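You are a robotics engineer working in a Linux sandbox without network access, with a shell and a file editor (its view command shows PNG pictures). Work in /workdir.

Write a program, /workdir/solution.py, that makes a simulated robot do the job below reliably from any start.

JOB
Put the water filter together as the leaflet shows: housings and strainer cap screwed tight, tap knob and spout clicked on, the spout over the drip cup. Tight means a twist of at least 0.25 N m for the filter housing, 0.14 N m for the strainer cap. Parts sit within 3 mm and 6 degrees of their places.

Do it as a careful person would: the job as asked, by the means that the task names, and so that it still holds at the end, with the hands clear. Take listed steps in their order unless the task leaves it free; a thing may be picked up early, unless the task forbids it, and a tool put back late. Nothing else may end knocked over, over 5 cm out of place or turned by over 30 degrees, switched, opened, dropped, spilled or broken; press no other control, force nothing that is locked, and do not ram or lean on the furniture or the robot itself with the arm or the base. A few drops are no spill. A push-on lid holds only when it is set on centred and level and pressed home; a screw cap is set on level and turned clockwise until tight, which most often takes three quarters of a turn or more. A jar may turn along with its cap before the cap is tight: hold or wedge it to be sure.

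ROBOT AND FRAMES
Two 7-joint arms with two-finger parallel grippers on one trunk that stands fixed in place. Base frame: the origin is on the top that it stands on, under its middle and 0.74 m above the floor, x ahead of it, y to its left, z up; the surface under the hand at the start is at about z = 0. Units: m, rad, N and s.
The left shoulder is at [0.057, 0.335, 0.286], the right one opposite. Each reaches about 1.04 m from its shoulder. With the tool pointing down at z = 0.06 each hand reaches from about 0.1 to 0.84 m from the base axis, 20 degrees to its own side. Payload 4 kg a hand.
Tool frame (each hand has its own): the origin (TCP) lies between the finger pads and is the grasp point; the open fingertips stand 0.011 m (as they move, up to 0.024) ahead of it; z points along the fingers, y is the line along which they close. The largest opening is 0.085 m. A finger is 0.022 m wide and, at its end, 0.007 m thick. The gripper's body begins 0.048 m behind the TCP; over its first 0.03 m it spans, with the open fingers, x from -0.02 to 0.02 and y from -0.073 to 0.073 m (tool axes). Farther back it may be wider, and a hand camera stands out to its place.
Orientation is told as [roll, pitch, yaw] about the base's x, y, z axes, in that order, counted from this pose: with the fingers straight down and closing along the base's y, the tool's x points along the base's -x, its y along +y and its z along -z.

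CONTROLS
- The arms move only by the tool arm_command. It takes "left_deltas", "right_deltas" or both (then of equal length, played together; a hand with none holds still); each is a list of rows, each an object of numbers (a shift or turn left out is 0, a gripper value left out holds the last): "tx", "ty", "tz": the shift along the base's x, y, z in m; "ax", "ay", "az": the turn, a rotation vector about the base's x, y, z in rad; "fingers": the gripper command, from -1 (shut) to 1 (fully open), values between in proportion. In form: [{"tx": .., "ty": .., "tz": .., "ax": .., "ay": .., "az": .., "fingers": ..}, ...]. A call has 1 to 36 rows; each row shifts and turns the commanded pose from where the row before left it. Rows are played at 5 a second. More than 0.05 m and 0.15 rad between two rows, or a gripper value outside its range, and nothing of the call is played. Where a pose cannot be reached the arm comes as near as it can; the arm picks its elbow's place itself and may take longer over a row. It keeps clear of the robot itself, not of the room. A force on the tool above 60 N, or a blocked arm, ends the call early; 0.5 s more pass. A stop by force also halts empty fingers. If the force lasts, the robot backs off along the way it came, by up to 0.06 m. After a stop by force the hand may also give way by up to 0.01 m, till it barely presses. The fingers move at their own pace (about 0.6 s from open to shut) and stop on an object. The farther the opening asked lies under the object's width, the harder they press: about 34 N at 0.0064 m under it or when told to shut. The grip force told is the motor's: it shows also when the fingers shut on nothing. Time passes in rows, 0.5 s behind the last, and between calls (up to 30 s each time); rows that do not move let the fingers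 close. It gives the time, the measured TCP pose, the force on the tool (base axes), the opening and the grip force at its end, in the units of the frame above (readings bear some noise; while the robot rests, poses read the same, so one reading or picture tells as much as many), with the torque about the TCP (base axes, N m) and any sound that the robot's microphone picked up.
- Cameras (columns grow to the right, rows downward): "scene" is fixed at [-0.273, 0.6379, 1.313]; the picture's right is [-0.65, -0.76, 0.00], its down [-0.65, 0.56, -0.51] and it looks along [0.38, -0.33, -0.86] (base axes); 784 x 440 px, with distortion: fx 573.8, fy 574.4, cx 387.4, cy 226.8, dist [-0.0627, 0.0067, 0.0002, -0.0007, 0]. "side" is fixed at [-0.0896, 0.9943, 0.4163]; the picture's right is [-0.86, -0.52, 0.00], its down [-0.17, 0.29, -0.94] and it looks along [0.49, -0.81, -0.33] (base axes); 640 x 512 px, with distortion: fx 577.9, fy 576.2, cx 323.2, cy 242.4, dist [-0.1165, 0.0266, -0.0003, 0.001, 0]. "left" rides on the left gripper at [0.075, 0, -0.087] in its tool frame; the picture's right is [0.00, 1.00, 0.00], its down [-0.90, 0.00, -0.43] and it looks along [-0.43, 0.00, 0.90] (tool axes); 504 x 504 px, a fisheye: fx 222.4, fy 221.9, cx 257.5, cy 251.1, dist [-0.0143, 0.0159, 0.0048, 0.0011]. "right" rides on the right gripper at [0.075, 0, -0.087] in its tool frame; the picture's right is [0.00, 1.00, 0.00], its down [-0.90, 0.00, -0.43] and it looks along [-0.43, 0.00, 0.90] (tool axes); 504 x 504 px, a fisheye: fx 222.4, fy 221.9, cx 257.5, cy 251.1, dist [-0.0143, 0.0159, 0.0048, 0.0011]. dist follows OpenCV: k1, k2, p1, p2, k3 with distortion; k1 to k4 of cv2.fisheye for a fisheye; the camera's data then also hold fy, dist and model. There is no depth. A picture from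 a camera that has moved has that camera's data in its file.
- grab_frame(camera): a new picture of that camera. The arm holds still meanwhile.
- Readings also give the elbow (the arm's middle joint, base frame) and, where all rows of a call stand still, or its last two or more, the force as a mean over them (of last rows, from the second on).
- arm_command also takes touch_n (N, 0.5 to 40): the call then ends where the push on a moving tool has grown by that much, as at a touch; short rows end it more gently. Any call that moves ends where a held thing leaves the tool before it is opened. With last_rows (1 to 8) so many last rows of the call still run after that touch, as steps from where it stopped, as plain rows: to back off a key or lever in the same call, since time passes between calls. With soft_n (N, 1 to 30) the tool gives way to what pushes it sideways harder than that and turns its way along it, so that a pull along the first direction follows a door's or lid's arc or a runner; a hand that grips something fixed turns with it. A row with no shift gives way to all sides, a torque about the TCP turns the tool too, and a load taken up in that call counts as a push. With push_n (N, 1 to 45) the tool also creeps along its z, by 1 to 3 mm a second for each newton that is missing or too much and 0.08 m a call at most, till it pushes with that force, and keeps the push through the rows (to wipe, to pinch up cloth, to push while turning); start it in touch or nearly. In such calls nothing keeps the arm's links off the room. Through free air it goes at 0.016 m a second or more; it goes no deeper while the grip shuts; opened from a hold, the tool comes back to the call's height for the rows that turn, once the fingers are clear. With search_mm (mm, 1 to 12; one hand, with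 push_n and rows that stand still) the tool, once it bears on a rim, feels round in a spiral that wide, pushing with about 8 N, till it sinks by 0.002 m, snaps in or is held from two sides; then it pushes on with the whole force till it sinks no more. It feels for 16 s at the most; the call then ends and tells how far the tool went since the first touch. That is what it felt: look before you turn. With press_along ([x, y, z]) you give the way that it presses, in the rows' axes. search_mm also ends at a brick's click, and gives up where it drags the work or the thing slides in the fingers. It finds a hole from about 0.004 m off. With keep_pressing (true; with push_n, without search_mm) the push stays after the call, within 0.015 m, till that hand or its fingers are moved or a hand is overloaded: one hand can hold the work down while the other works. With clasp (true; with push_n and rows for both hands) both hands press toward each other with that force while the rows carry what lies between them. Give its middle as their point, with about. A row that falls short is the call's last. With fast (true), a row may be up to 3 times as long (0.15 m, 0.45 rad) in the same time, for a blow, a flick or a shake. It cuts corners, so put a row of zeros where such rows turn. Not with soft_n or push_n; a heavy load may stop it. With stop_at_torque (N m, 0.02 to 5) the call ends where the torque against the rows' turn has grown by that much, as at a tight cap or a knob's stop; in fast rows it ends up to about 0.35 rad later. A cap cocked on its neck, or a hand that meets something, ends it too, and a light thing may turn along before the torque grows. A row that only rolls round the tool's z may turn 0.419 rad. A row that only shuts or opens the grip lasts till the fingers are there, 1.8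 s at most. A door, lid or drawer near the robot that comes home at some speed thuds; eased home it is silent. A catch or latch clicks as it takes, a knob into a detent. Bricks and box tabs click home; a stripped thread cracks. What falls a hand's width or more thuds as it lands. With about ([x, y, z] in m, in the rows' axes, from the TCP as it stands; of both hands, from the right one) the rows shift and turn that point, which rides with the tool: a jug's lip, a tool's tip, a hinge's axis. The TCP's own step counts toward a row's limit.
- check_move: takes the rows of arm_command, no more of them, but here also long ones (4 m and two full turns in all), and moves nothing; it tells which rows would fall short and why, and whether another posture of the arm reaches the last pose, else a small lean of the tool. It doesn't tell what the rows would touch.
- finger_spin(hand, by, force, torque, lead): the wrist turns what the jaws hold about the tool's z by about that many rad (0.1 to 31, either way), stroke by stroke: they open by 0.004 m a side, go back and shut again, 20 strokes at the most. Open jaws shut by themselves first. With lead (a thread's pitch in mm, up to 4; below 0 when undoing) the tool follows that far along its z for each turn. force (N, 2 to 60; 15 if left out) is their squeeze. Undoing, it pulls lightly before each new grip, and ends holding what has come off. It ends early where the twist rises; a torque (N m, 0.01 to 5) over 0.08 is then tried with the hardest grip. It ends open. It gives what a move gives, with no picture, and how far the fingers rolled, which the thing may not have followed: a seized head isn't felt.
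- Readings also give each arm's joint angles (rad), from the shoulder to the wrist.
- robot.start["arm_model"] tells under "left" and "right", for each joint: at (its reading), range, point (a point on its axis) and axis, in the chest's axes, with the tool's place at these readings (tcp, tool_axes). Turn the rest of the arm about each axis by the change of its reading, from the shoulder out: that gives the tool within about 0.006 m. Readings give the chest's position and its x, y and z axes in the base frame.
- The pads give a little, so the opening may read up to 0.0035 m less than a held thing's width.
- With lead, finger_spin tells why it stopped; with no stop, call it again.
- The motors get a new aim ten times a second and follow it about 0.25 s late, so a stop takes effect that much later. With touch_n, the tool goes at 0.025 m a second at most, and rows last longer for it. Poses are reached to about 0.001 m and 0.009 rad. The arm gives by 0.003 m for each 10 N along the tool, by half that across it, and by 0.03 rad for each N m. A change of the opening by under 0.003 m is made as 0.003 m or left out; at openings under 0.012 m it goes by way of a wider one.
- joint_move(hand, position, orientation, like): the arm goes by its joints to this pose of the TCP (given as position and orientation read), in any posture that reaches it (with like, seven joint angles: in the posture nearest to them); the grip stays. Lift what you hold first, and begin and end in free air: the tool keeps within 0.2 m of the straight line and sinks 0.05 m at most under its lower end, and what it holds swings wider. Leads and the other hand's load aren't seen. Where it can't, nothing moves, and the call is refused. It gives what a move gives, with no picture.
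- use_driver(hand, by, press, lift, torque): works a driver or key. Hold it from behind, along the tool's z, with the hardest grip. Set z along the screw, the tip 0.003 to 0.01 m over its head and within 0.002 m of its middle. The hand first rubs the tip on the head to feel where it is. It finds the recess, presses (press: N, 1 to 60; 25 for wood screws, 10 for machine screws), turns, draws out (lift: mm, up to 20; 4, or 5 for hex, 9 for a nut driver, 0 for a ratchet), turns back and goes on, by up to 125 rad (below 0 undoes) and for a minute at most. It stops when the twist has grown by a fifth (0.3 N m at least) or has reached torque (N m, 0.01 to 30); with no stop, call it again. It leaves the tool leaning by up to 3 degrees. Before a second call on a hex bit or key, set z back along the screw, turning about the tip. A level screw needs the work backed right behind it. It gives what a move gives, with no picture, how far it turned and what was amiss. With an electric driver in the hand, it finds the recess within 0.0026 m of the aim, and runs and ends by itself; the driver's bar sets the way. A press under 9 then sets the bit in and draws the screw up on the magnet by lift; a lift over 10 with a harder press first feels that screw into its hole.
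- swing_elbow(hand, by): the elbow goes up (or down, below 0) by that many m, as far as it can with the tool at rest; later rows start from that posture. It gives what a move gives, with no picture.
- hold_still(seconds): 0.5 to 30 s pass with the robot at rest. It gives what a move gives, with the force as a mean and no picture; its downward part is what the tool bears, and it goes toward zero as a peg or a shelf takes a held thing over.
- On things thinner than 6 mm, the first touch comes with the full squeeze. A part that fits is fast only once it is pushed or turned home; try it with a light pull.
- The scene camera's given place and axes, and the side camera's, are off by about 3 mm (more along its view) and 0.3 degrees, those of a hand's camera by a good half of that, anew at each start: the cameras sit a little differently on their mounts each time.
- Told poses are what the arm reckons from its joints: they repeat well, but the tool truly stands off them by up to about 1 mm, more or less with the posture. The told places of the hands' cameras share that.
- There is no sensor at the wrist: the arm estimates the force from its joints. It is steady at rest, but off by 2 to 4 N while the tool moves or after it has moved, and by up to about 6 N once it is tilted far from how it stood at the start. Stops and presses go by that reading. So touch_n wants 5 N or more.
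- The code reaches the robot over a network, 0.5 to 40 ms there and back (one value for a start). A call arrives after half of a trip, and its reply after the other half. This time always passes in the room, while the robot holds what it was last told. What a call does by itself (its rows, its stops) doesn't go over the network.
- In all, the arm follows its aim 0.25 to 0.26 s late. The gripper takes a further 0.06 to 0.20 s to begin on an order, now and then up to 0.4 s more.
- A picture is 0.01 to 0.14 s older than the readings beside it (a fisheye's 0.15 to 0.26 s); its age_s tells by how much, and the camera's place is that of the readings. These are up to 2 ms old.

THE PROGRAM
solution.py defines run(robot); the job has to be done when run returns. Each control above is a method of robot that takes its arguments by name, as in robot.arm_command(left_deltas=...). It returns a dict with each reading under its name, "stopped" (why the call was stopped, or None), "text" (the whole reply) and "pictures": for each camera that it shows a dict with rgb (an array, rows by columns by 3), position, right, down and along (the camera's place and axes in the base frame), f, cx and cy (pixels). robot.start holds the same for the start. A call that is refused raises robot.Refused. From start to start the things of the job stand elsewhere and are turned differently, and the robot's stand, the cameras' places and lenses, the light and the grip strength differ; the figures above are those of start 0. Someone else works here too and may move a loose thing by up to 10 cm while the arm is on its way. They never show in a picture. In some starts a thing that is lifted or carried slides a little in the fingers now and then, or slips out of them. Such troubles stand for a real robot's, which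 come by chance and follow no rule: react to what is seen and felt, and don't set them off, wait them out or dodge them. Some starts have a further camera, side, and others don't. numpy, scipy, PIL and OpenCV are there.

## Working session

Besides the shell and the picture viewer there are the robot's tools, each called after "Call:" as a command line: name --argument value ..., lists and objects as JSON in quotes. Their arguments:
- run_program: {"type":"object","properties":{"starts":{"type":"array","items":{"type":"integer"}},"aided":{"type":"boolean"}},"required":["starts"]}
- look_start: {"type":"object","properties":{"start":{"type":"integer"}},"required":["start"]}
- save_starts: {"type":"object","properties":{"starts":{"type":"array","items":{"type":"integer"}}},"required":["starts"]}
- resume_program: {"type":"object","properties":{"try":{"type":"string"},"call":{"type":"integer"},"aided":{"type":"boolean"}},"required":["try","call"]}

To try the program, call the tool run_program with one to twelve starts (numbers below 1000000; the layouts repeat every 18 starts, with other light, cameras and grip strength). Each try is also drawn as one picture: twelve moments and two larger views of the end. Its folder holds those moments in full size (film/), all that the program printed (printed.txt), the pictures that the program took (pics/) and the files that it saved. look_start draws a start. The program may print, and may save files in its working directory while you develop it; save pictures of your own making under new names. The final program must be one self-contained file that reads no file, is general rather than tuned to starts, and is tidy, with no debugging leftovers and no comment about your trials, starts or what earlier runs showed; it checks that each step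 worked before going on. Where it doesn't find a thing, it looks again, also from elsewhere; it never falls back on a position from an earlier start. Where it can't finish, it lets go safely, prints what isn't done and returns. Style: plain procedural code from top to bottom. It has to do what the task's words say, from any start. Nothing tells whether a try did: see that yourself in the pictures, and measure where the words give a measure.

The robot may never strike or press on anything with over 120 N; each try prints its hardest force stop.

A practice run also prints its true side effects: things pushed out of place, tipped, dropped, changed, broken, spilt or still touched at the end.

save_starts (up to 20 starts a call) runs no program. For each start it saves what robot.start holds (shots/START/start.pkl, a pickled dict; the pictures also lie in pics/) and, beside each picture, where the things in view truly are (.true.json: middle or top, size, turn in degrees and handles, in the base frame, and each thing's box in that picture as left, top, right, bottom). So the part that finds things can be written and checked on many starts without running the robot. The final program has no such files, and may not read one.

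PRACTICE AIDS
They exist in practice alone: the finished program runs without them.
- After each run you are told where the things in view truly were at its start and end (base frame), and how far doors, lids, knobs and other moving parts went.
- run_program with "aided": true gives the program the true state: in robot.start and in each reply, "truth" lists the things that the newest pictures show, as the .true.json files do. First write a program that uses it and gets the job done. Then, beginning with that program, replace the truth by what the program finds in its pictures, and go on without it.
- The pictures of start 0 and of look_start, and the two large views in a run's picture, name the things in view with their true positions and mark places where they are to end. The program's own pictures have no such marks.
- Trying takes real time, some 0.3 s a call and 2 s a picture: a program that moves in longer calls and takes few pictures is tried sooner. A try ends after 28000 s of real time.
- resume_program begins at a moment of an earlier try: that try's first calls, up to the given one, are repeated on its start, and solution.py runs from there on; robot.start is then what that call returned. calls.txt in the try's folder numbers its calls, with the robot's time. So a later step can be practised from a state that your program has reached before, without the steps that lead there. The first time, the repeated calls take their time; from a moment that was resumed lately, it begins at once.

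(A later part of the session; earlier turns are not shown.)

```bash
cd /workdir; wc -l src/*.py dev/*.py; cat dev/build.sh
```

```text
   199 src/a_core.py
   147 src/b_things.py
   258 src/c_vision.py
   162 src/d_find.py
   172 src/e_move.py
   177 src/g_plan.py
   188 src/h_look.py
   368 src/j_job.py
    73 dev/ba.py
    64 dev/ba2.py
    23 dev/crop.py
    17 dev/drops.py
    15 dev/e1.py
    20 dev/e10.py
    78 dev/e11.py
    82 dev/e12.py
    21 dev/e13.py
    40 dev/e2.py
    66 dev/e3.py
    12 dev/e4.py
    25 dev/e5.py
    21 dev/e6.py
    25 dev/e7.py
    24 dev/e8.py
    19 dev/e9.py
    28 dev/kin.py
    13 dev/lay.py
    27 dev/leaf.py
    32 dev/lib0.py
    90 dev/lib1.py
    26 dev/m1.py
    54 dev/m2.py
    39 dev/off.py
     7 dev/ov.py
    33 dev/rep.py
    12 dev/s1.py
    16 dev/sheet.py
    17 dev/sp.py
     9 dev/sv.py
    14 dev/t1.py
     8 dev/t10.py
    15 dev/t11.py
     8 dev/t12.py
    14 dev/t13.py
    11 dev/t14.py
    19 dev/t15.py
     9 dev/t1b.py
    20 dev/t2.py
    32 dev/t20.py
    27 dev/t21.py
    12 dev/t22.py
    23 dev/t3.py
     7 dev/t4.py
    23 dev/t5.py
    23 dev/t6.py
     9 dev/t7.py
    16 dev/t8.py
    30 dev/t9.py
    21 dev/trk.py
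    42 dev/ut.py
     6 dev/v.py
    85 dev/x_drop.py
   149 dev/z_debug.py
  3322 total
#!/bin/bash
# build.sh            -> clean solution.py ;  build.sh '{start:[steps]}' -> with the debug tail
cd /workdir
python - "$@" <<'PY'
import glob,sys
s='\n\n\n'.join(open(f).read().strip('\n') for f in sorted(glob.glob('src/[a-y]_*.py')))+'\n'
if len(sys.argv)>1: s+='\n_ONLY = '+sys.argv[1]+'\n'+open('dev/z_debug.py').read()
open('solution.py','w').write(s); compile(s,'solution.py','exec'); print(s.count('\n'),'lines')
PY
```

```bash
cd /workdir; cat src/a_core.py src/b_things.py src/c_vision.py
```

```text
"""Puts the water filter together, step by step as on its leaflet.

Both hand cameras survey the table. Every thing is found by fitting its outline to the pictures,
and is looked at again just before it is gripped, while it is held and after it is let go.
"""
import itertools

import cv2
import numpy as np
from scipy.spatial.transform import Rotation

X, Y, Z = np.eye(3)
HANDS = ('left', 'right')
DOWN = np.diag([-1., 1., -1.])
OPEN = .0853

# What is known of the robot and the room; run() fills it.
W = {}


# ---------------------------------------------------------------- geometry

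def unit(v):
    return v / (np.linalg.norm(v, axis=-1, keepdims=True) + 1e-12)


def spin(axis, angle):
    """Rotation matrices about one axis, for any array of angles."""
    cross = np.cross(np.eye(3), axis)
    angle = np.asarray(angle, float)[..., None, None]
    return np.eye(3) + np.sin(angle) * cross + (1 - np.cos(angle)) * (cross @ cross)


def turn(vector):
    return Rotation.from_rotvec(vector).as_matrix()


def turn_between(a, b):
    return Rotation.from_matrix(b @ a.T).as_rotvec()


def circle(n):
    return np.arange(n) * 2 * np.pi / n


def pose(p=(0, 0, 0), R=np.eye(3)):
    """4 x 4 poses from positions and rotations, which may be stacked."""
    p = np.asarray(p, float)
    T = np.zeros(np.broadcast_shapes(p.shape[:-1], R.shape[:-2]) + (4, 4))
    T[..., :3, :3], T[..., :3, 3], T[..., 3, 3] = R, p, 1
    return T


def carry(T, points):
    """Points given in the frame T, in the frame that T is given in."""
    return np.asarray(points, float) @ np.swapaxes(T[..., :3, :3], -1, -2) + T[..., None, :3, 3]


def shifted(T, shift):
    moved = T.copy()
    moved[..., :3, 3] += shift
    return moved


def raised(T, height):
    return shifted(T, np.multiply.outer(height, Z))


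def backed(T, distance):
    """Tool poses drawn back along the fingers."""
    return shifted(T, -T[..., :3, 2] * np.asarray(distance)[..., None])


def apart(a, b):
    return np.linalg.norm(a[..., :3, 3] - b[..., :3, 3], axis=-1)


def box(centre, half, R=np.eye(3)):
    return pose(centre, R), np.array(half, float)


def rod(a, b, radius):
    a, b = np.array(a, float), np.array(b, float)
    axis = unit(b - a)
    side = unit(np.cross(axis, (.3, .5, .7)))
    frame = pose((a + b) / 2, np.c_[side, np.cross(axis, side), axis])
    return frame, np.array([radius, np.linalg.norm(b - a) / 2])


def post(x, y, low, high, radius):
    return rod((x, y, low), (x, y, high), radius)


def gap(points, solids, far=.12):
    """Distance from each point to the nearest box or rod, negative inside; capped at far."""
    flat = points.reshape(-1, 3).astype(np.float32)
    nearest = np.full(len(flat), far, np.float32)
    for T, half in solids:
        extent = np.abs(T[:3, :3]) @ half[[0, -2, -1]] + far
        near = np.flatnonzero(np.abs(flat[:, 1] - T[1, 3]) < extent[1])
        near = near[(np.abs(flat[near, 0] - T[0, 3]) < extent[0]) & (flat[near, 2] - T[2, 3] < extent[2])]
        local = np.abs(T[:3, :3].T @ (flat[near] - T[:3, 3]).T)
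        if len(half) == 2:
            local = np.stack([np.hypot(local[0], local[1]), local[2]])
        out = local - half[:, None]
        distance = np.sqrt((np.maximum(out, 0) ** 2).sum(0)) + np.minimum(out.max(0), 0)
        nearest[near] = np.minimum(nearest[near], distance)
    return nearest.reshape(points.shape[:-1])


# ---------------------------------------------------------------- the robot's build

UPPER_ARM, FOREARM, WRIST, CAMERA = .4208, .3143, .3095, (.075, 0, -.087)
TRUNK = [post(0, 0, 0, .09, .05), box((-.022, 0, .101), (.099, .032, .013)),
         rod((0, 0, .11), (-.19, 0, .84), .019), post(.06, .33, 0, .34, .05), post(.06, -.33, 0, .34, .05)]


def load_arms(start):
    chest = np.array(start['chest position'])
    W['arm'] = {}
    for hand, side in zip(HANDS, (1, -1)):
        model = start['arm_model'][hand]
        axes = Rotation.from_matrix(np.array(model['tool_axes']).T).as_matrix()
        W['arm'][hand] = dict(at=np.array(model['at']), range=np.array(model['range']),
                              point=chest + model['point'], axis=unit(np.array(model['axis'])),
                              tool=pose(chest + model['tcp'], axes), side=side,
                              shoulder=chest + (.06, .33 * side, 0),
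                              sign=np.array([-side, 1, side, 1, side, 1, side]))


def forward(hand, q):
    """The tool's pose and the elbow's place for stacked joint angles."""
    arm = W['arm'][hand]
    T = np.eye(4)
    for i, (point, axis) in enumerate(zip(arm['point'], arm['axis'])):
        R = spin(axis, q[..., i] - arm['at'][i])
        T = T @ pose(point - R @ point, R)
        if i == 3:
            elbow = carry(T, [point])[..., 0, :]
    return T @ arm['tool'], elbow


def inverse(hand, T):
    """Joint angles with the elbow up, and how far they keep from their limits (below 0: out of reach)."""
    arm = W['arm'][hand]
    R, aim = T[..., :3, :3], T[..., :3, 3]
    for _ in range(3):
        d = aim - WRIST * R[..., 2] - arm['shoulder']
        bend = np.arccos(np.clip(((d * d).sum(-1) - UPPER_ARM ** 2 - FOREARM ** 2) / (2 * UPPER_ARM * FOREARM), -1, 1))
        pan = np.arctan2(d[..., 1], d[..., 0])
        lean = (np.arctan2(np.hypot(d[..., 0], d[..., 1]), d[..., 2])
                - np.arctan2(FOREARM * np.sin(bend), UPPER_ARM + FOREARM * np.cos(bend)))
        rest = np.swapaxes(spin(Z, pan) @ spin(Y, lean + bend), -1, -2) @ R @ np.diag([-1., -1., 1.])
        flip = np.where(rest[..., 0, 2] < 0, -1, 1)
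        q = arm['sign'] * np.stack([pan, lean, 0 * pan, bend,
                                    np.arctan2(flip * rest[..., 1, 2], flip * rest[..., 0, 2]),
                                    flip * np.arccos(np.clip(rest[..., 2, 2], -1, 1)),
                                    np.arctan2(flip * rest[..., 2, 1], -flip * rest[..., 2, 0])], -1)
        miss = T[..., :3, 3] - forward(hand, q)[0][..., :3, 3]
        aim = aim + miss
    slack = np.minimum(q - arm['range'][:, 0], arm['range'][:, 1] - q).min(-1)
    return q, np.minimum(slack, bend - .35) - (np.linalg.norm(miss, axis=-1) > .003)


def tip(width):
    """How far the fingertips stand ahead of the TCP at this opening."""
    return .024 - .057 * (.995 - np.sqrt(1 - (width / .114 - .1) ** 2))


def finger_balls(width):
    """Balls (x, y, z, radius in the tool frame) that cover the two finger pads."""
    y, z = width / 2, tip(width)
    balls = [(x, y + out, z, 0) for x in (-.011, .011) for out in (0, .007)]
    balls += [(x, y + .0035, z - .0035, .0035) for x in (-.0075, 0, .0075)]
    balls += [(x, y + r, z - back, r) for x in (-.0065, .0065) for back, r in ((.011, .005), (.02, .0055), (.029, .0065))]
    return np.array(balls + [(a, -b, c, r) for a, b, c, r in balls])


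def hand_balls(width):
    """Balls that cover the finger links, the gripper's body, the camera and the wrist."""
    y, z, wide = width / 2, tip(width), width / OPEN
    knuckle, crank = np.array([y + .017, z - .051]), np.array([.053 + .006 * wide, -.064 - .024 * wide])
    balls = [(x, *place, .0145) for x in (-.004, .004) for place in (knuckle, (knuckle + crank) / 2, crank)]
    balls += [(0, y + .008, z - .041, .011), (0, .022, -.068, .021), (0, .03, -.092, .024),
              (-.05, .009, -.094, .015), (-.05, .009, -.11, .015), (.055, .026, -.152, .022), (.079, .006, -.1, .023)]
    balls += [(a, -b, c, r) for a, b, c, r in balls]
    balls += [(0, 0, -.068, .021), (.05, 0, -.125, .022), (0, 0, -.122, .042)]
    return np.array(balls + [(0, 0, back, .048) for back in (-.16, -.195, -.23, -.27, -.31)])


def robot_balls(hand, q, balls):
    """Centres and radii of the given tool-frame balls and of balls along the arm, for stacked joint angles."""
    T, elbow = forward(hand, q)
    wrist = T[..., :3, 3] - WRIST * T[..., :3, 2]
    links = [end[..., None, :] + np.linspace(first, 1, 6)[:, None] * (elbow - end)[..., None, :]
             for end, first in ((W['arm'][hand]['shoulder'], .36), (wrist, .16))]
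    return np.concatenate([carry(T, balls[:, :3]), *links], -2), np.r_[balls[:, 3], [.058] * 12]


# ---------------------------------------------------------------- the things

# Weights on the logarithms of red, green and blue: the sum drops by about 1 on leaving that colour.
WHITE, PALE, BLACK, GREY = (0, 0, 2.5), (0, 0, 5), (0, -1.4, 0), (0, -2.5, 0)
RED, TEAL, BLUE, BRASS, GREEN = (1.6, -1.6, 0), (-1.3, .6, .7), (-.6, -1.6, 2.2), (5, 1, -6), (-4, 8, -4)
PAPER, CHROME = (4, 0, 0), (4, -8, 4)


def outline(points, tangent, colour, face=(0, 0, 0), wall=(0, 0, 0), radius=0):
    """Rows of point, tangent, face normal, wall normal, colour and radius.

    A row is an edge in a picture if just one of face and wall is turned to the camera;
    a row with a radius is the side of a tube and always is.
    """
    return np.hstack([np.broadcast_to(np.array(a, float), (len(points), 3)) for a in (points, tangent, face, wall, colour)]
                     + [np.full((len(points), 1), radius)])


def rim(x, y, z, radius, colour, up=1, solid=True, n=28):
    """A circle with the colour inside it, or outside it if the radius is negative."""
    out = spin(Z, circle(n)) @ X
    return outline((x, y, z) + abs(radius) * out, np.sign(radius) * up * np.cross(Z, out), colour, up * Z, out * solid)


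def tube(points, radius, colour):
    tangent = unit(np.gradient(points, axis=0))
    return np.vstack([outline(points, way * tangent, colour, radius=radius) for way in (1, -1)])


def drum(low, high, radius, colour):
    axis = np.linspace((0, 0, low + .003), (0, 0, high - .003), max(2, int((high - low) / .006)))
    rounded = radius - .0003
    return np.vstack([rim(0, 0, high, rounded, colour), rim(0, 0, low, rounded, colour, -1), tube(axis, radius, colour)])


def hoop(z, radius, colour):
    """A band 3 mm wide around a drum, of which only the near half shows."""
    out = spin(Z, circle(16)) @ X
    return np.vstack([outline((z + up * .0015) * Z + radius * out, up * np.cross(Z, out), colour, wall=out) for up in (1, -1)])


def panel(x, y, z, half_x, half_y, colour, step, solid=False):
    rows = []
    for out, along in ((X, Y), (Y, -X), (-X, -Y), (-Y, X)):
        depth, length = np.abs([out, along]) @ (half_x, half_y, 0)
        offsets = np.linspace(-1, 1, max(2, int(2 * length / step)))[:, None] * (length - min(step, length) / 2)
        rows.append(outline((x, y, z) + out * depth + offsets * along, along, colour, Z, out * solid))
    return np.vstack(rows)


def reframe(rows, T):
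    return np.hstack([carry(T, rows[:, :3]), (rows[:, 3:12].reshape(-1, 3) @ T[:3, :3].T).reshape(-1, 9), rows[:, 12:]])


def round_part(radius, length, rows, sure, **more):
    """sure: from this match on a picture surely shows it. holds: stretches of its axis to grip, with the width there."""
    half = length / 2
    return dict(dict(radius=radius, half=half, outline=np.vstack(rows), sure=sure, solids=[post(0, 0, -half, half, radius)],
                     holds=[(max(-half, half - .023), half, 2 * radius)], opening=2 * radius + .011), **more)


def cartridge(colour, hole, sure):
    holes = [rim(0, 0, end * .047, .007, hole, end, False, 12) for end in (1, -1)]
    return round_part(.017, .095, [drum(-.047, .047, .0167, colour), *holes], sure, either_way=True)


# Places on the base, in its own frame: x runs along it, and z counts from the table.
DECK = .036
SOCKETS = [(x, .034) for x in (-.12, -.04, .04)]
NECK, TAP, CUP_RING, SPOUT_SOCKET = (-.12, -.05), (.04, -.05), (.13, -.038), (.13, .042)

# The spout's own frame stands at the foot of its stem, and its outlet lies toward -x.
GOOSENECK = np.array([(0, 0, z) for z in np.arange(.06, .1, .006)]
                     + [(-.03 + .03 * np.cos(a), 0, .101 + .03 * np.sin(a)) for a in np.linspace(0, np.pi / 2, 8)]
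                     + [(x, 0, .131) for x in np.arange(-.036, -.062, -.006)]
                     + [(-.065 - .015 * np.sin(a), 0, .116 + .015 * np.cos(a)) for a in np.linspace(0, np.pi / 2, 5)]
                     + [(-.08, 0, z) for z in (.11, .104, .098)])
SPOUT_ON_TRAY = pose((.101, -.06, .004), spin(Y, -.035))
BOARD = pose((.0765, 0, .1325), spin(Y, -np.pi / 3))

# A part's own frame stands at its middle, with z up as it is fitted.
KINDS = {
    'ring': round_part(.0275, .005, [tube(spin(Z, circle(32)) @ X * .025, .003, RED)], .5, either_way=True, opening=.015),
    'sediment cartridge': cartridge(WHITE, BLACK, .55),
    'carbon cartridge': cartridge(BLACK, GREY, .6),
    'mineral cartridge': cartridge(TEAL, BLACK, .45),
    'housing': round_part(.027, .106, [drum(.031, .053, .0272, WHITE), drum(-.053, -.035, .0272, WHITE),
                                       rim(0, 0, -.053, -.0225, WHITE, -1, False)], .45,
                          opaque=[post(0, 0, .034, .05, .0245)]),
    'strainer': round_part(.0085, .032, [*[hoop(z, .0085, BRASS) for z in (-.013, 0, .013)],
                                         tube(np.outer((-.013, -.011, -.001, .001, .011, .013), Z), .0085, BRASS)],
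                           .35, either_way=True, holds=[(-.016, .016, .017)], opening=.025,
                           blurred=drum(-.016, .008, .0085, BRASS), lying=drum(-.015, .015, .0085, BRASS)),
    'cap': round_part(.018, .03, [drum(-.0145, .0147, .0179, BLACK)], .6, mouth=(-1, .0135, .33)),
    'knob': round_part(.016, .022, [drum(-.0105, .011, .0157, BLUE)], .5, mouth=(-1, .0035, .2)),
    'cup': round_part(.024, .024, [rim(0, 0, end * .012, radius, WHITE, end, False) for end, radius in ((1, .024), (1, -.0205), (-1, .024))],
                      .52, mouth=(1, .0205, .13), lying=drum(-.012, .012, .024, WHITE)),
    'spout': dict(outline=np.vstack([tube(GOOSENECK, .0044, CHROME), drum(.02, .054, .0105, CHROME)[28:],
                                     rim(0, 0, .0535, .0108, CHROME, solid=False, n=48)]),
                  lying=np.vstack([tube(GOOSENECK, .0044, CHROME), tube(np.outer(np.linspace(.003, .016, 4), Z), .0055, CHROME),
                                   drum(.019, .054, .0105, CHROME)[::2], tube(np.outer(np.linspace(.022, .05, 5), Z), .0105, CHROME)]),
                  radius=.011, half=.068, sure=.4, shiny=True, holds=[(.08, .107, .01), (.02, .052, .022)], opening=.034,
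                  solids=[post(0, 0, 0, .056, .0115), post(0, 0, .056, .12, .006), post(-.08, 0, .09, .13, .006),
                          rod((0, 0, .11), (-.02, 0, .131), .007), rod((-.015, 0, .131), (-.08, 0, .131), .006)]),
    'base': dict(outline=np.vstack([panel(0, 0, DECK - .0037, .1667, .0771, PALE, .016, True),
                                    panel(-.04, -.0052, DECK, .0257, .0037, BLACK, .005),
                                    panel(.04, -.0052, DECK, .0257, .0037, TEAL, .005),
                                    *[rim(*place, .0536, .0182, GREY, solid=False, n=20) for place in SOCKETS],
                                    *[rim(*place, .0497, .0046, WHITE, n=12) for place in SOCKETS],
                                    rim(*NECK, .0575, .0092, GREY, solid=False, n=16),
< truncated lines 310-329 >
...in zip(('sediment', 'carbon', 'mineral'), SOCKETS)]
         + [('housing', f'housing {n}', pose((*place, .103))) for n, place in enumerate(SOCKETS, 1)]
         + [('strainer', 'mesh strainer', pose((*NECK, .052))), ('cap', 'strainer cap', pose((*NECK, .064))),
            ('knob', 'tap knob', pose((*TAP, .051))), ('cup', 'drip cup', pose((*CUP_RING, .048))),
            ('spout', 'spout', pose((*SPOUT_SOCKET, .0375), spin(Z, np.pi / 2)))])

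# Pitch of each thread and the twist that shows that it is tight; both have the same number of turns.
THREADS, TURNS = {'housing': (.003, .45), 'cap': (.002, .33)}, 3
CLICKS = ('knob', 'spout')
# How far above its seat a part is let go, where the fingers cannot follow it down.
LET_GO = {'ring': .024, 'strainer': .004}


def solids_of(things, kinds=KINDS):
    return [(thing['pose'] @ T, half) for thing in things if thing['kind'] in kinds
            for T, half in KINDS[thing['kind']]['solids']]


# ---------------------------------------------------------------- pictures

def eye(view):
    """The camera's pose, corrected for how it sits on its mount."""
    return view['told'] @ W['mount'][view['hand']]


def project(view, points):
    T = eye(view)
    x, y, z = np.moveaxis((points - T[:3, 3]) @ T[:3, :3], -1, 0)
    off = np.hypot(x, y) + 1e-9
    angle = np.minimum(np.arctan2(off, z), 1.5)
    scale = angle * np.polyval(view['lens'], angle ** 2) / off
    return np.stack([x * scale, y * scale], -1) * view['focus'] + view['middle']


def make_view(picture, hand, readings):
    """A picture with its camera's data, and with a fourth layer that is 0 where it shows the robot."""
    axes = Rotation.from_matrix(np.c_[picture['right'], picture['down'], picture['along']]).as_matrix()
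    view = dict(hand=hand, told=pose(picture['position'], axes), lens=np.r_[picture['dist'][::-1], 1],
                focus=np.array([picture['f'], picture['fy']]), middle=np.array([picture['cx'], picture['cy']]) - .5)
    clear = np.zeros(picture['rgb'].shape[:2], np.uint8)
    cv2.circle(clear, view['middle'].astype(int), int(.475 * len(clear)), 1, -1)
    around = unit(np.array([d for d in itertools.product((-1, 0, 1), repeat=3) if any(d)]))
    for arm in HANDS:
        width = max(readings[arm + '_gripper_width'], 0)
        balls = np.vstack([finger_balls(width), hand_balls(width)])
        balls = balls[balls[:, 2] > (-.09 if arm == hand else -1)]
        for centre, radius in zip(*robot_balls(arm, np.array(readings[arm + '_joint angles']), balls)):
            blot(clear, view, centre + (radius + .001) * around)
    for T, half in TRUNK:
        for z in np.linspace(-1, 1, 12):
            section = around * np.r_[half[[0, -2]], 0] + (0, 0, z * half[-1])
            blot(clear, view, carry(T, np.vstack([section, section + (0, 0, half[-1] / 6 * (z < 1))])))
    view['image'] = np.dstack([picture['rgb'], 255 * cv2.erode(clear, np.ones((3, 3)))])
    return view


def blot(mask, view, points):
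    """Clears the part of the mask that a small convex body covers."""
    T = eye(view)
    if (unit(points - T[:3, 3]) @ T[:3, 2]).max() > .3:
        cv2.fillConvexPoly(mask, cv2.convexHull(project(view, points).round().astype(np.int32)), 0)


def pixels(view, where):
    """The colours at these places in a picture, kept above 0, and how far they are clear of the robot."""
    values = cv2.remap(view['image'], where[..., 0], where[..., 1], cv2.INTER_LINEAR).astype(np.float32)
    return values[..., :3] + 10, values[..., 3] / 255


def sample(view, points):
    return pixels(view, project(view, points).astype(np.float32))


def silhouette(kind, T, camera):
    """The edges of a thing as seen from there: their places, outward directions and colours."""
    guise = 'lying' if abs(T[2, 2]) < .75 else 'blurred' if np.linalg.norm(camera - T[:3, 3]) > .32 else 'outline'
    rows = reframe(KINDS[kind].get(guise, KINDS[kind]['outline']), T)
    back = unit(camera - rows[:, :3])
    facing = (rows[:, 6:9] * back).sum(1)
    shown = (rows[:, 15] > 0) | ((facing > 0) != ((rows[:, 9:12] * back).sum(1) > 0))
    out = np.cross(rows[:, 3:6], back) * np.where((facing > 0) | (rows[:, 15] > 0), 1, -1)[:, None]
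    shown &= np.linalg.norm(out, axis=1) > .3
    out = unit(out[shown])
    return rows[shown, :3] + out * rows[shown, 15:], out, rows[shown, 12:15]


def fall(kind, change, colour):
    """How much a change in the picture looks like leaving this colour; on chrome any change counts a little."""
    amount = (change * colour).sum(-1)
    return np.maximum(amount, 2 * np.abs(change[..., 2])) if 'shiny' in KINDS[kind] else amount


def unhidden(points, camera, solids):
    line_of_sight = points[:, None] + np.geomspace(.006, .3, 22)[:, None] * unit(camera - points)[:, None]
    return (gap(line_of_sight, solids, .002) > .001).all(1)


def edges(thing, view, reach, others):
    """Looks across the thing's outline, reach pixels each way, for the edge in the picture.

    Gives for each point in plain sight its place, its outward direction, the size of a pixel there,
    how many pixels farther out the edge lies and how clear that edge is.
    """
    camera = eye(view)[:3, 3]
    points, out, colour = silhouette(thing['kind'], thing['pose'], camera)
    distance = np.linalg.norm(camera - points, axis=1)
    own = [(thing['pose'] @ T, half) for T, half in KINDS[thing['kind']].get('opaque', ())]
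    keep = unhidden(points, camera, [*others, *own]) & (distance < .7)
    if not keep.any():
        return np.zeros((0, 3)), np.zeros((0, 3)), *np.zeros((3, 0))
    points, out, colour, pixel = points[keep], out[keep], colour[keep], distance[keep] / view['focus'][0]
    steps = np.arange(-reach - 2, reach + 2.1, .5)
    across, clear = sample(view, points[:, None] + steps[:, None] * (out * pixel[:, None])[:, None])
    drop = fall(thing['kind'], np.log(across[:, :-6] / across[:, 6:]), colour[:, None])
    change = across[:, 1:-5] - across[:, 5:-1] + across[:, 2:-4] - across[:, 4:-2]
    steps = steps[3:-3]
    level = (across[:, 1:-7] + across[:, 7:-1]) / 2
    before, top, after = [fall(thing['kind'], part / level, colour[:, None]) for part in (change[:, :-2], change[:, 1:-1], change[:, 2:])]
    merit = (top >= np.maximum(before, after)) * np.minimum(top, 1.6) * (1 - .4 * (steps[1:-1] / reach) ** 2)
    i, at = np.arange(len(points)), merit.argmax(1)
    offset = steps[at + 1] + .25 * np.clip((after - before) / np.maximum(2 * top - before - after, 1e-6), -1, 1)[i, at]
    clarity = np.clip(drop[i, at + 1], 0, 1) * (merit[i, at] > 0) * clear[i, at + 1] * clear[i, at + 7]
    keep = clear[:, len(steps) // 2 - 1:len(steps) // 2 + 8].min(1) > .99
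    return points[keep], out[keep], pixel[keep], offset[keep], clarity[keep]


def normal_equations(thing, view, reach, others, centre):
    """Least-squares terms for a shift of the thing and a turn about the centre.

    Wild points count little, and so does an offset that all edges share, since blur can cause that.
    """
    points, out, pixel, offset, clarity = edges(thing, view, reach, others)
    J = np.hstack([out, np.cross(points - centre, out)]) / pixel[:, None]
    weight = clarity ** 2 / (1 + (offset / (.35 * reach)) ** 2)
    weighted = J.T * weight - np.outer(weight @ J, weight) / (weight.sum() + 10)
    return weighted @ J, weighted @ offset


def fit(thing, views, spread, others=(), reaches=(5, 4, 3, 2, 2), frame=None):
    """Moves the thing onto its outline in the pictures, and gives how well it then matches (0 to 1).

    spread tells how far it may be off: shifts along and turns about the axes of frame.
    """
    frame = pose(thing['pose'][:3, 3]) if frame is None else frame
    centre, axes = frame[:3, 3], np.kron(np.eye(2), frame[:3, :3])
    stiffness = axes @ np.diag(1 / np.square(spread)) @ axes.T
    moved = np.zeros(6)
    for reach in reaches:
        terms = [normal_equations(thing, view, reach, others, centre) for view in views]
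        step = np.linalg.solve(stiffness + sum(t[0] for t in terms), sum(t[1] for t in terms) - stiffness @ moved)
        thing['pose'] = pose(centre + step[:3], turn(step[3:])) @ shifted(thing['pose'], -centre)
        centre, moved = centre + step[:3], moved + step
    return match(thing, views, others)


def match(thing, views, others=()):
    """The share of the thing's outline that the pictures bear out; what is hardly seen gets little."""
    found = seen = 0
    for view in views:
        _, _, pixel, offset, clarity = edges(thing, view, 2, others)
        weight = np.minimum(1, .0015 / pixel) ** 2
        found += (weight * clarity * np.exp(-(offset / 1.8) ** 2)).sum()
        seen += weight.sum()
    return found / (seen + 6)


def in_sight(thing, view, others):
    """The share of the thing's outline that this picture could show."""
    return len(edges(thing, view, 2, others)[0]) / (len(silhouette(thing['kind'], thing['pose'], eye(view)[:3, 3])[0]) + 1)


def right_way_round(thing, views, others):
    """Above 0 if the pictures show the part's hollow end, which is dark in its middle, at the end where it should be."""
    spec, T, total = KINDS[thing['kind']], thing['pose'], 0
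    mouth, hole, least = spec['mouth']
    radii = np.array([.4 * hole, .6 * hole + .4 * spec['radius']])
    for view, end in itertools.product(views, (1, -1)):
        face = carry(T, radii[:, None, None] * (spin(Z, circle(12)) @ X) + end * spec['half'] * Z)
        camera = eye(view)[:3, 3]
        colours, clear = sample(view, face)
        shown = (clear.min(0) > .99) & unhidden(face[1], camera, others)
        if end * T[:3, 2] @ unit(camera - face[0, 0]) > .35 and shown.sum() > 6:
            inner, outer = np.median(colours[:, shown, 2], axis=1)
            total += end * mouth * np.clip(np.log(outer / inner) / least - 1, -1, 1)
    return total


def calibrate(thing, spread, views, others):
    """Finds how the hand cameras sit on their mounts, from views of one thing from many sides."""
    stiffness = np.diag(1 / np.square(np.r_[spread, np.tile((.001, .001, .002, .002, .002, .002), 2)]))
    moved = np.zeros(18)
    for hand, at in zip(HANDS, (6, 12)):
        moved[at:at + 6] = np.r_[W['mount'][hand][:3, 3], turn_between(np.eye(3), W['mount'][hand][:3, :3])]
    for reach in (4, 3, 2, 2, 2):
        A, b = stiffness.copy(), -stiffness @ moved
        centre = thing['pose'][:3, 3]
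        for view in views:
            H, g = normal_equations(thing, view, reach, others, centre)
            R, lever = eye(view)[:3, :3], centre - eye(view)[:3, 3]
            J, at = np.eye(6, 18), 6 + 6 * HANDS.index(view['hand'])
            J[:, at:at + 6] = -np.block([[R, np.cross(R.T, lever).T], [np.zeros((3, 3)), R]])
            A, b = A + J.T @ H @ J, b + J.T @ g
        step = np.linalg.solve(A, b)
        moved += step
        thing['pose'] = pose(centre + step[:3], turn(step[3:6]) @ thing['pose'][:3, :3])
        for hand, at in zip(HANDS, (6, 12)):
            W['mount'][hand] = pose(moved[at:at + 3], turn(moved[at + 3:at + 6]))


# ---------------------------------------------------------------- finding things

# How far a thing may be off, along and about x, y and z, as it stands, lies or leans on something.
STANDING, LYING, ASKEW = (.02, .02, .0002, .0005, .0005, .3), (.02, .02, .001, .015, .015, .3), (.02, .02, .005, .15, .15, .3)


def top_view(scan, height, cell):
    """The scanned area as seen from straight above, sharp for what lies at this height."""
    key = round(height / .006), cell
    if key not in scan['maps']:
        low, high = scan['area']
        cells = np.ceil((high - low) / cell / 6).astype(int)
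        x, y = np.meshgrid(*[low[i] + (np.arange(cells[i]) * 6 + 2.5) * cell for i in (0, 1)], indexing='ij')
        points = np.stack([x, y, np.full_like(x, key[0] * .006)], -1)
        size = tuple(6 * cells[::-1])
        total, weights = 0, 1e-9
        for view in scan['views']:
            camera = eye(view)[:3, 3]
            sight = points[:, :, None] + np.linspace(.04, .7, 8)[:, None] * (camera - points)[:, :, None]
            weight = (gap(sight, scan['screens'], .002) > 0).all(-1) * unit(camera - points)[..., 2] ** 5
            where = cv2.resize(project(view, points).astype(np.float32), size)
            flat, clear = pixels(view, where)
            weight = cv2.resize(weight.astype(np.float32), size) * clear * cv2.blur(clear, (9, 9)) ** 4
            if weight.max() > 0:
                usual = np.median(flat[::4, ::4][weight[::4, ::4] >= .2 * weight[::4, ::4].max()], 0)
                total, weights = total + np.log(flat / usual) * weight[..., None], weights + weight[..., None]
        scan['maps'][key] = cv2.GaussianBlur(total / weights, (0, 0), .6)
    return scan['maps'][key]


def ridges(flat):
    """How much each place stands out as a thin streak, as a chrome tube does on any ground."""
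    disc = cv2.getStructuringElement(cv2.MORPH_ELLIPSE, (7, 7))
    return np.minimum(np.maximum(*[cv2.morphologyEx(flat @ np.float32(colour), cv2.MORPH_TOPHAT, disc) for colour in (PALE, (2, -4, 2))]), .5)


def candidates(kind, stances, scan, cell, count, taken=()):
    """The most likely poses of a thing in the scanned area; stances are its poses at x = y = 0."""
    shape = np.array(top_view(scan, 0, cell).shape[:2])
    best, which, levels = np.full(shape, -9, np.float32), np.zeros(shape, int), {}
    border = int(.36 / cell)
    places = np.dstack([*(scan['area'][0][:, None, None] + cell * np.indices(shape)), np.zeros(shape)])
    unknown = gap(places + .013 * Z, solids_of(W['things'], SEARCH_ORDER) + TRUNK, .01) > .006
    for n, stance in enumerate(stances):
        points, out, colours = silhouette(kind, stance, np.array([.001, .002, 50]))
        chosen = np.linspace(0, len(points) - 1, min(len(points), 60)).astype(int)
        total = np.zeros(shape, np.float32)
        for point, way, colour in zip(points[chosen], out[chosen], colours[chosen]):
            key = round(point[2] / .006), tuple(colour)
            if key not in levels:
                flat = top_view(scan, point[2], cell)
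                level = ridges(flat) * unknown if 'shiny' in KINDS[kind] else flat @ colour.astype(np.float32)
                levels[key] = np.pad(level, border, 'edge')
            (a, b), (c, d) = [border + np.round(point[:2] / cell + by * way[:2]).astype(int) for by in (-.8, 1.6)]
            drop = levels[key][a:a + shape[0], b:b + shape[1]] - levels[key][c:c + shape[0], d:d + shape[1]]
            total += np.clip(drop, -.3, .8, out=drop)
        total /= len(chosen) + 1
        which[total > best] = n
        best = np.maximum(best, total)
    best[gap(places + stances[0][:3, 3], taken, .006) < .005] = -9
    found = []
    for _ in range(count):
        i, j = np.unravel_index(best.argmax(), shape)
        if best[i, j] > .08:
            found.append(shifted(stances[which[i, j]], places[i, j]))
        cv2.circle(best, (int(j), int(i)), 8, -9, -1)
    return found
```

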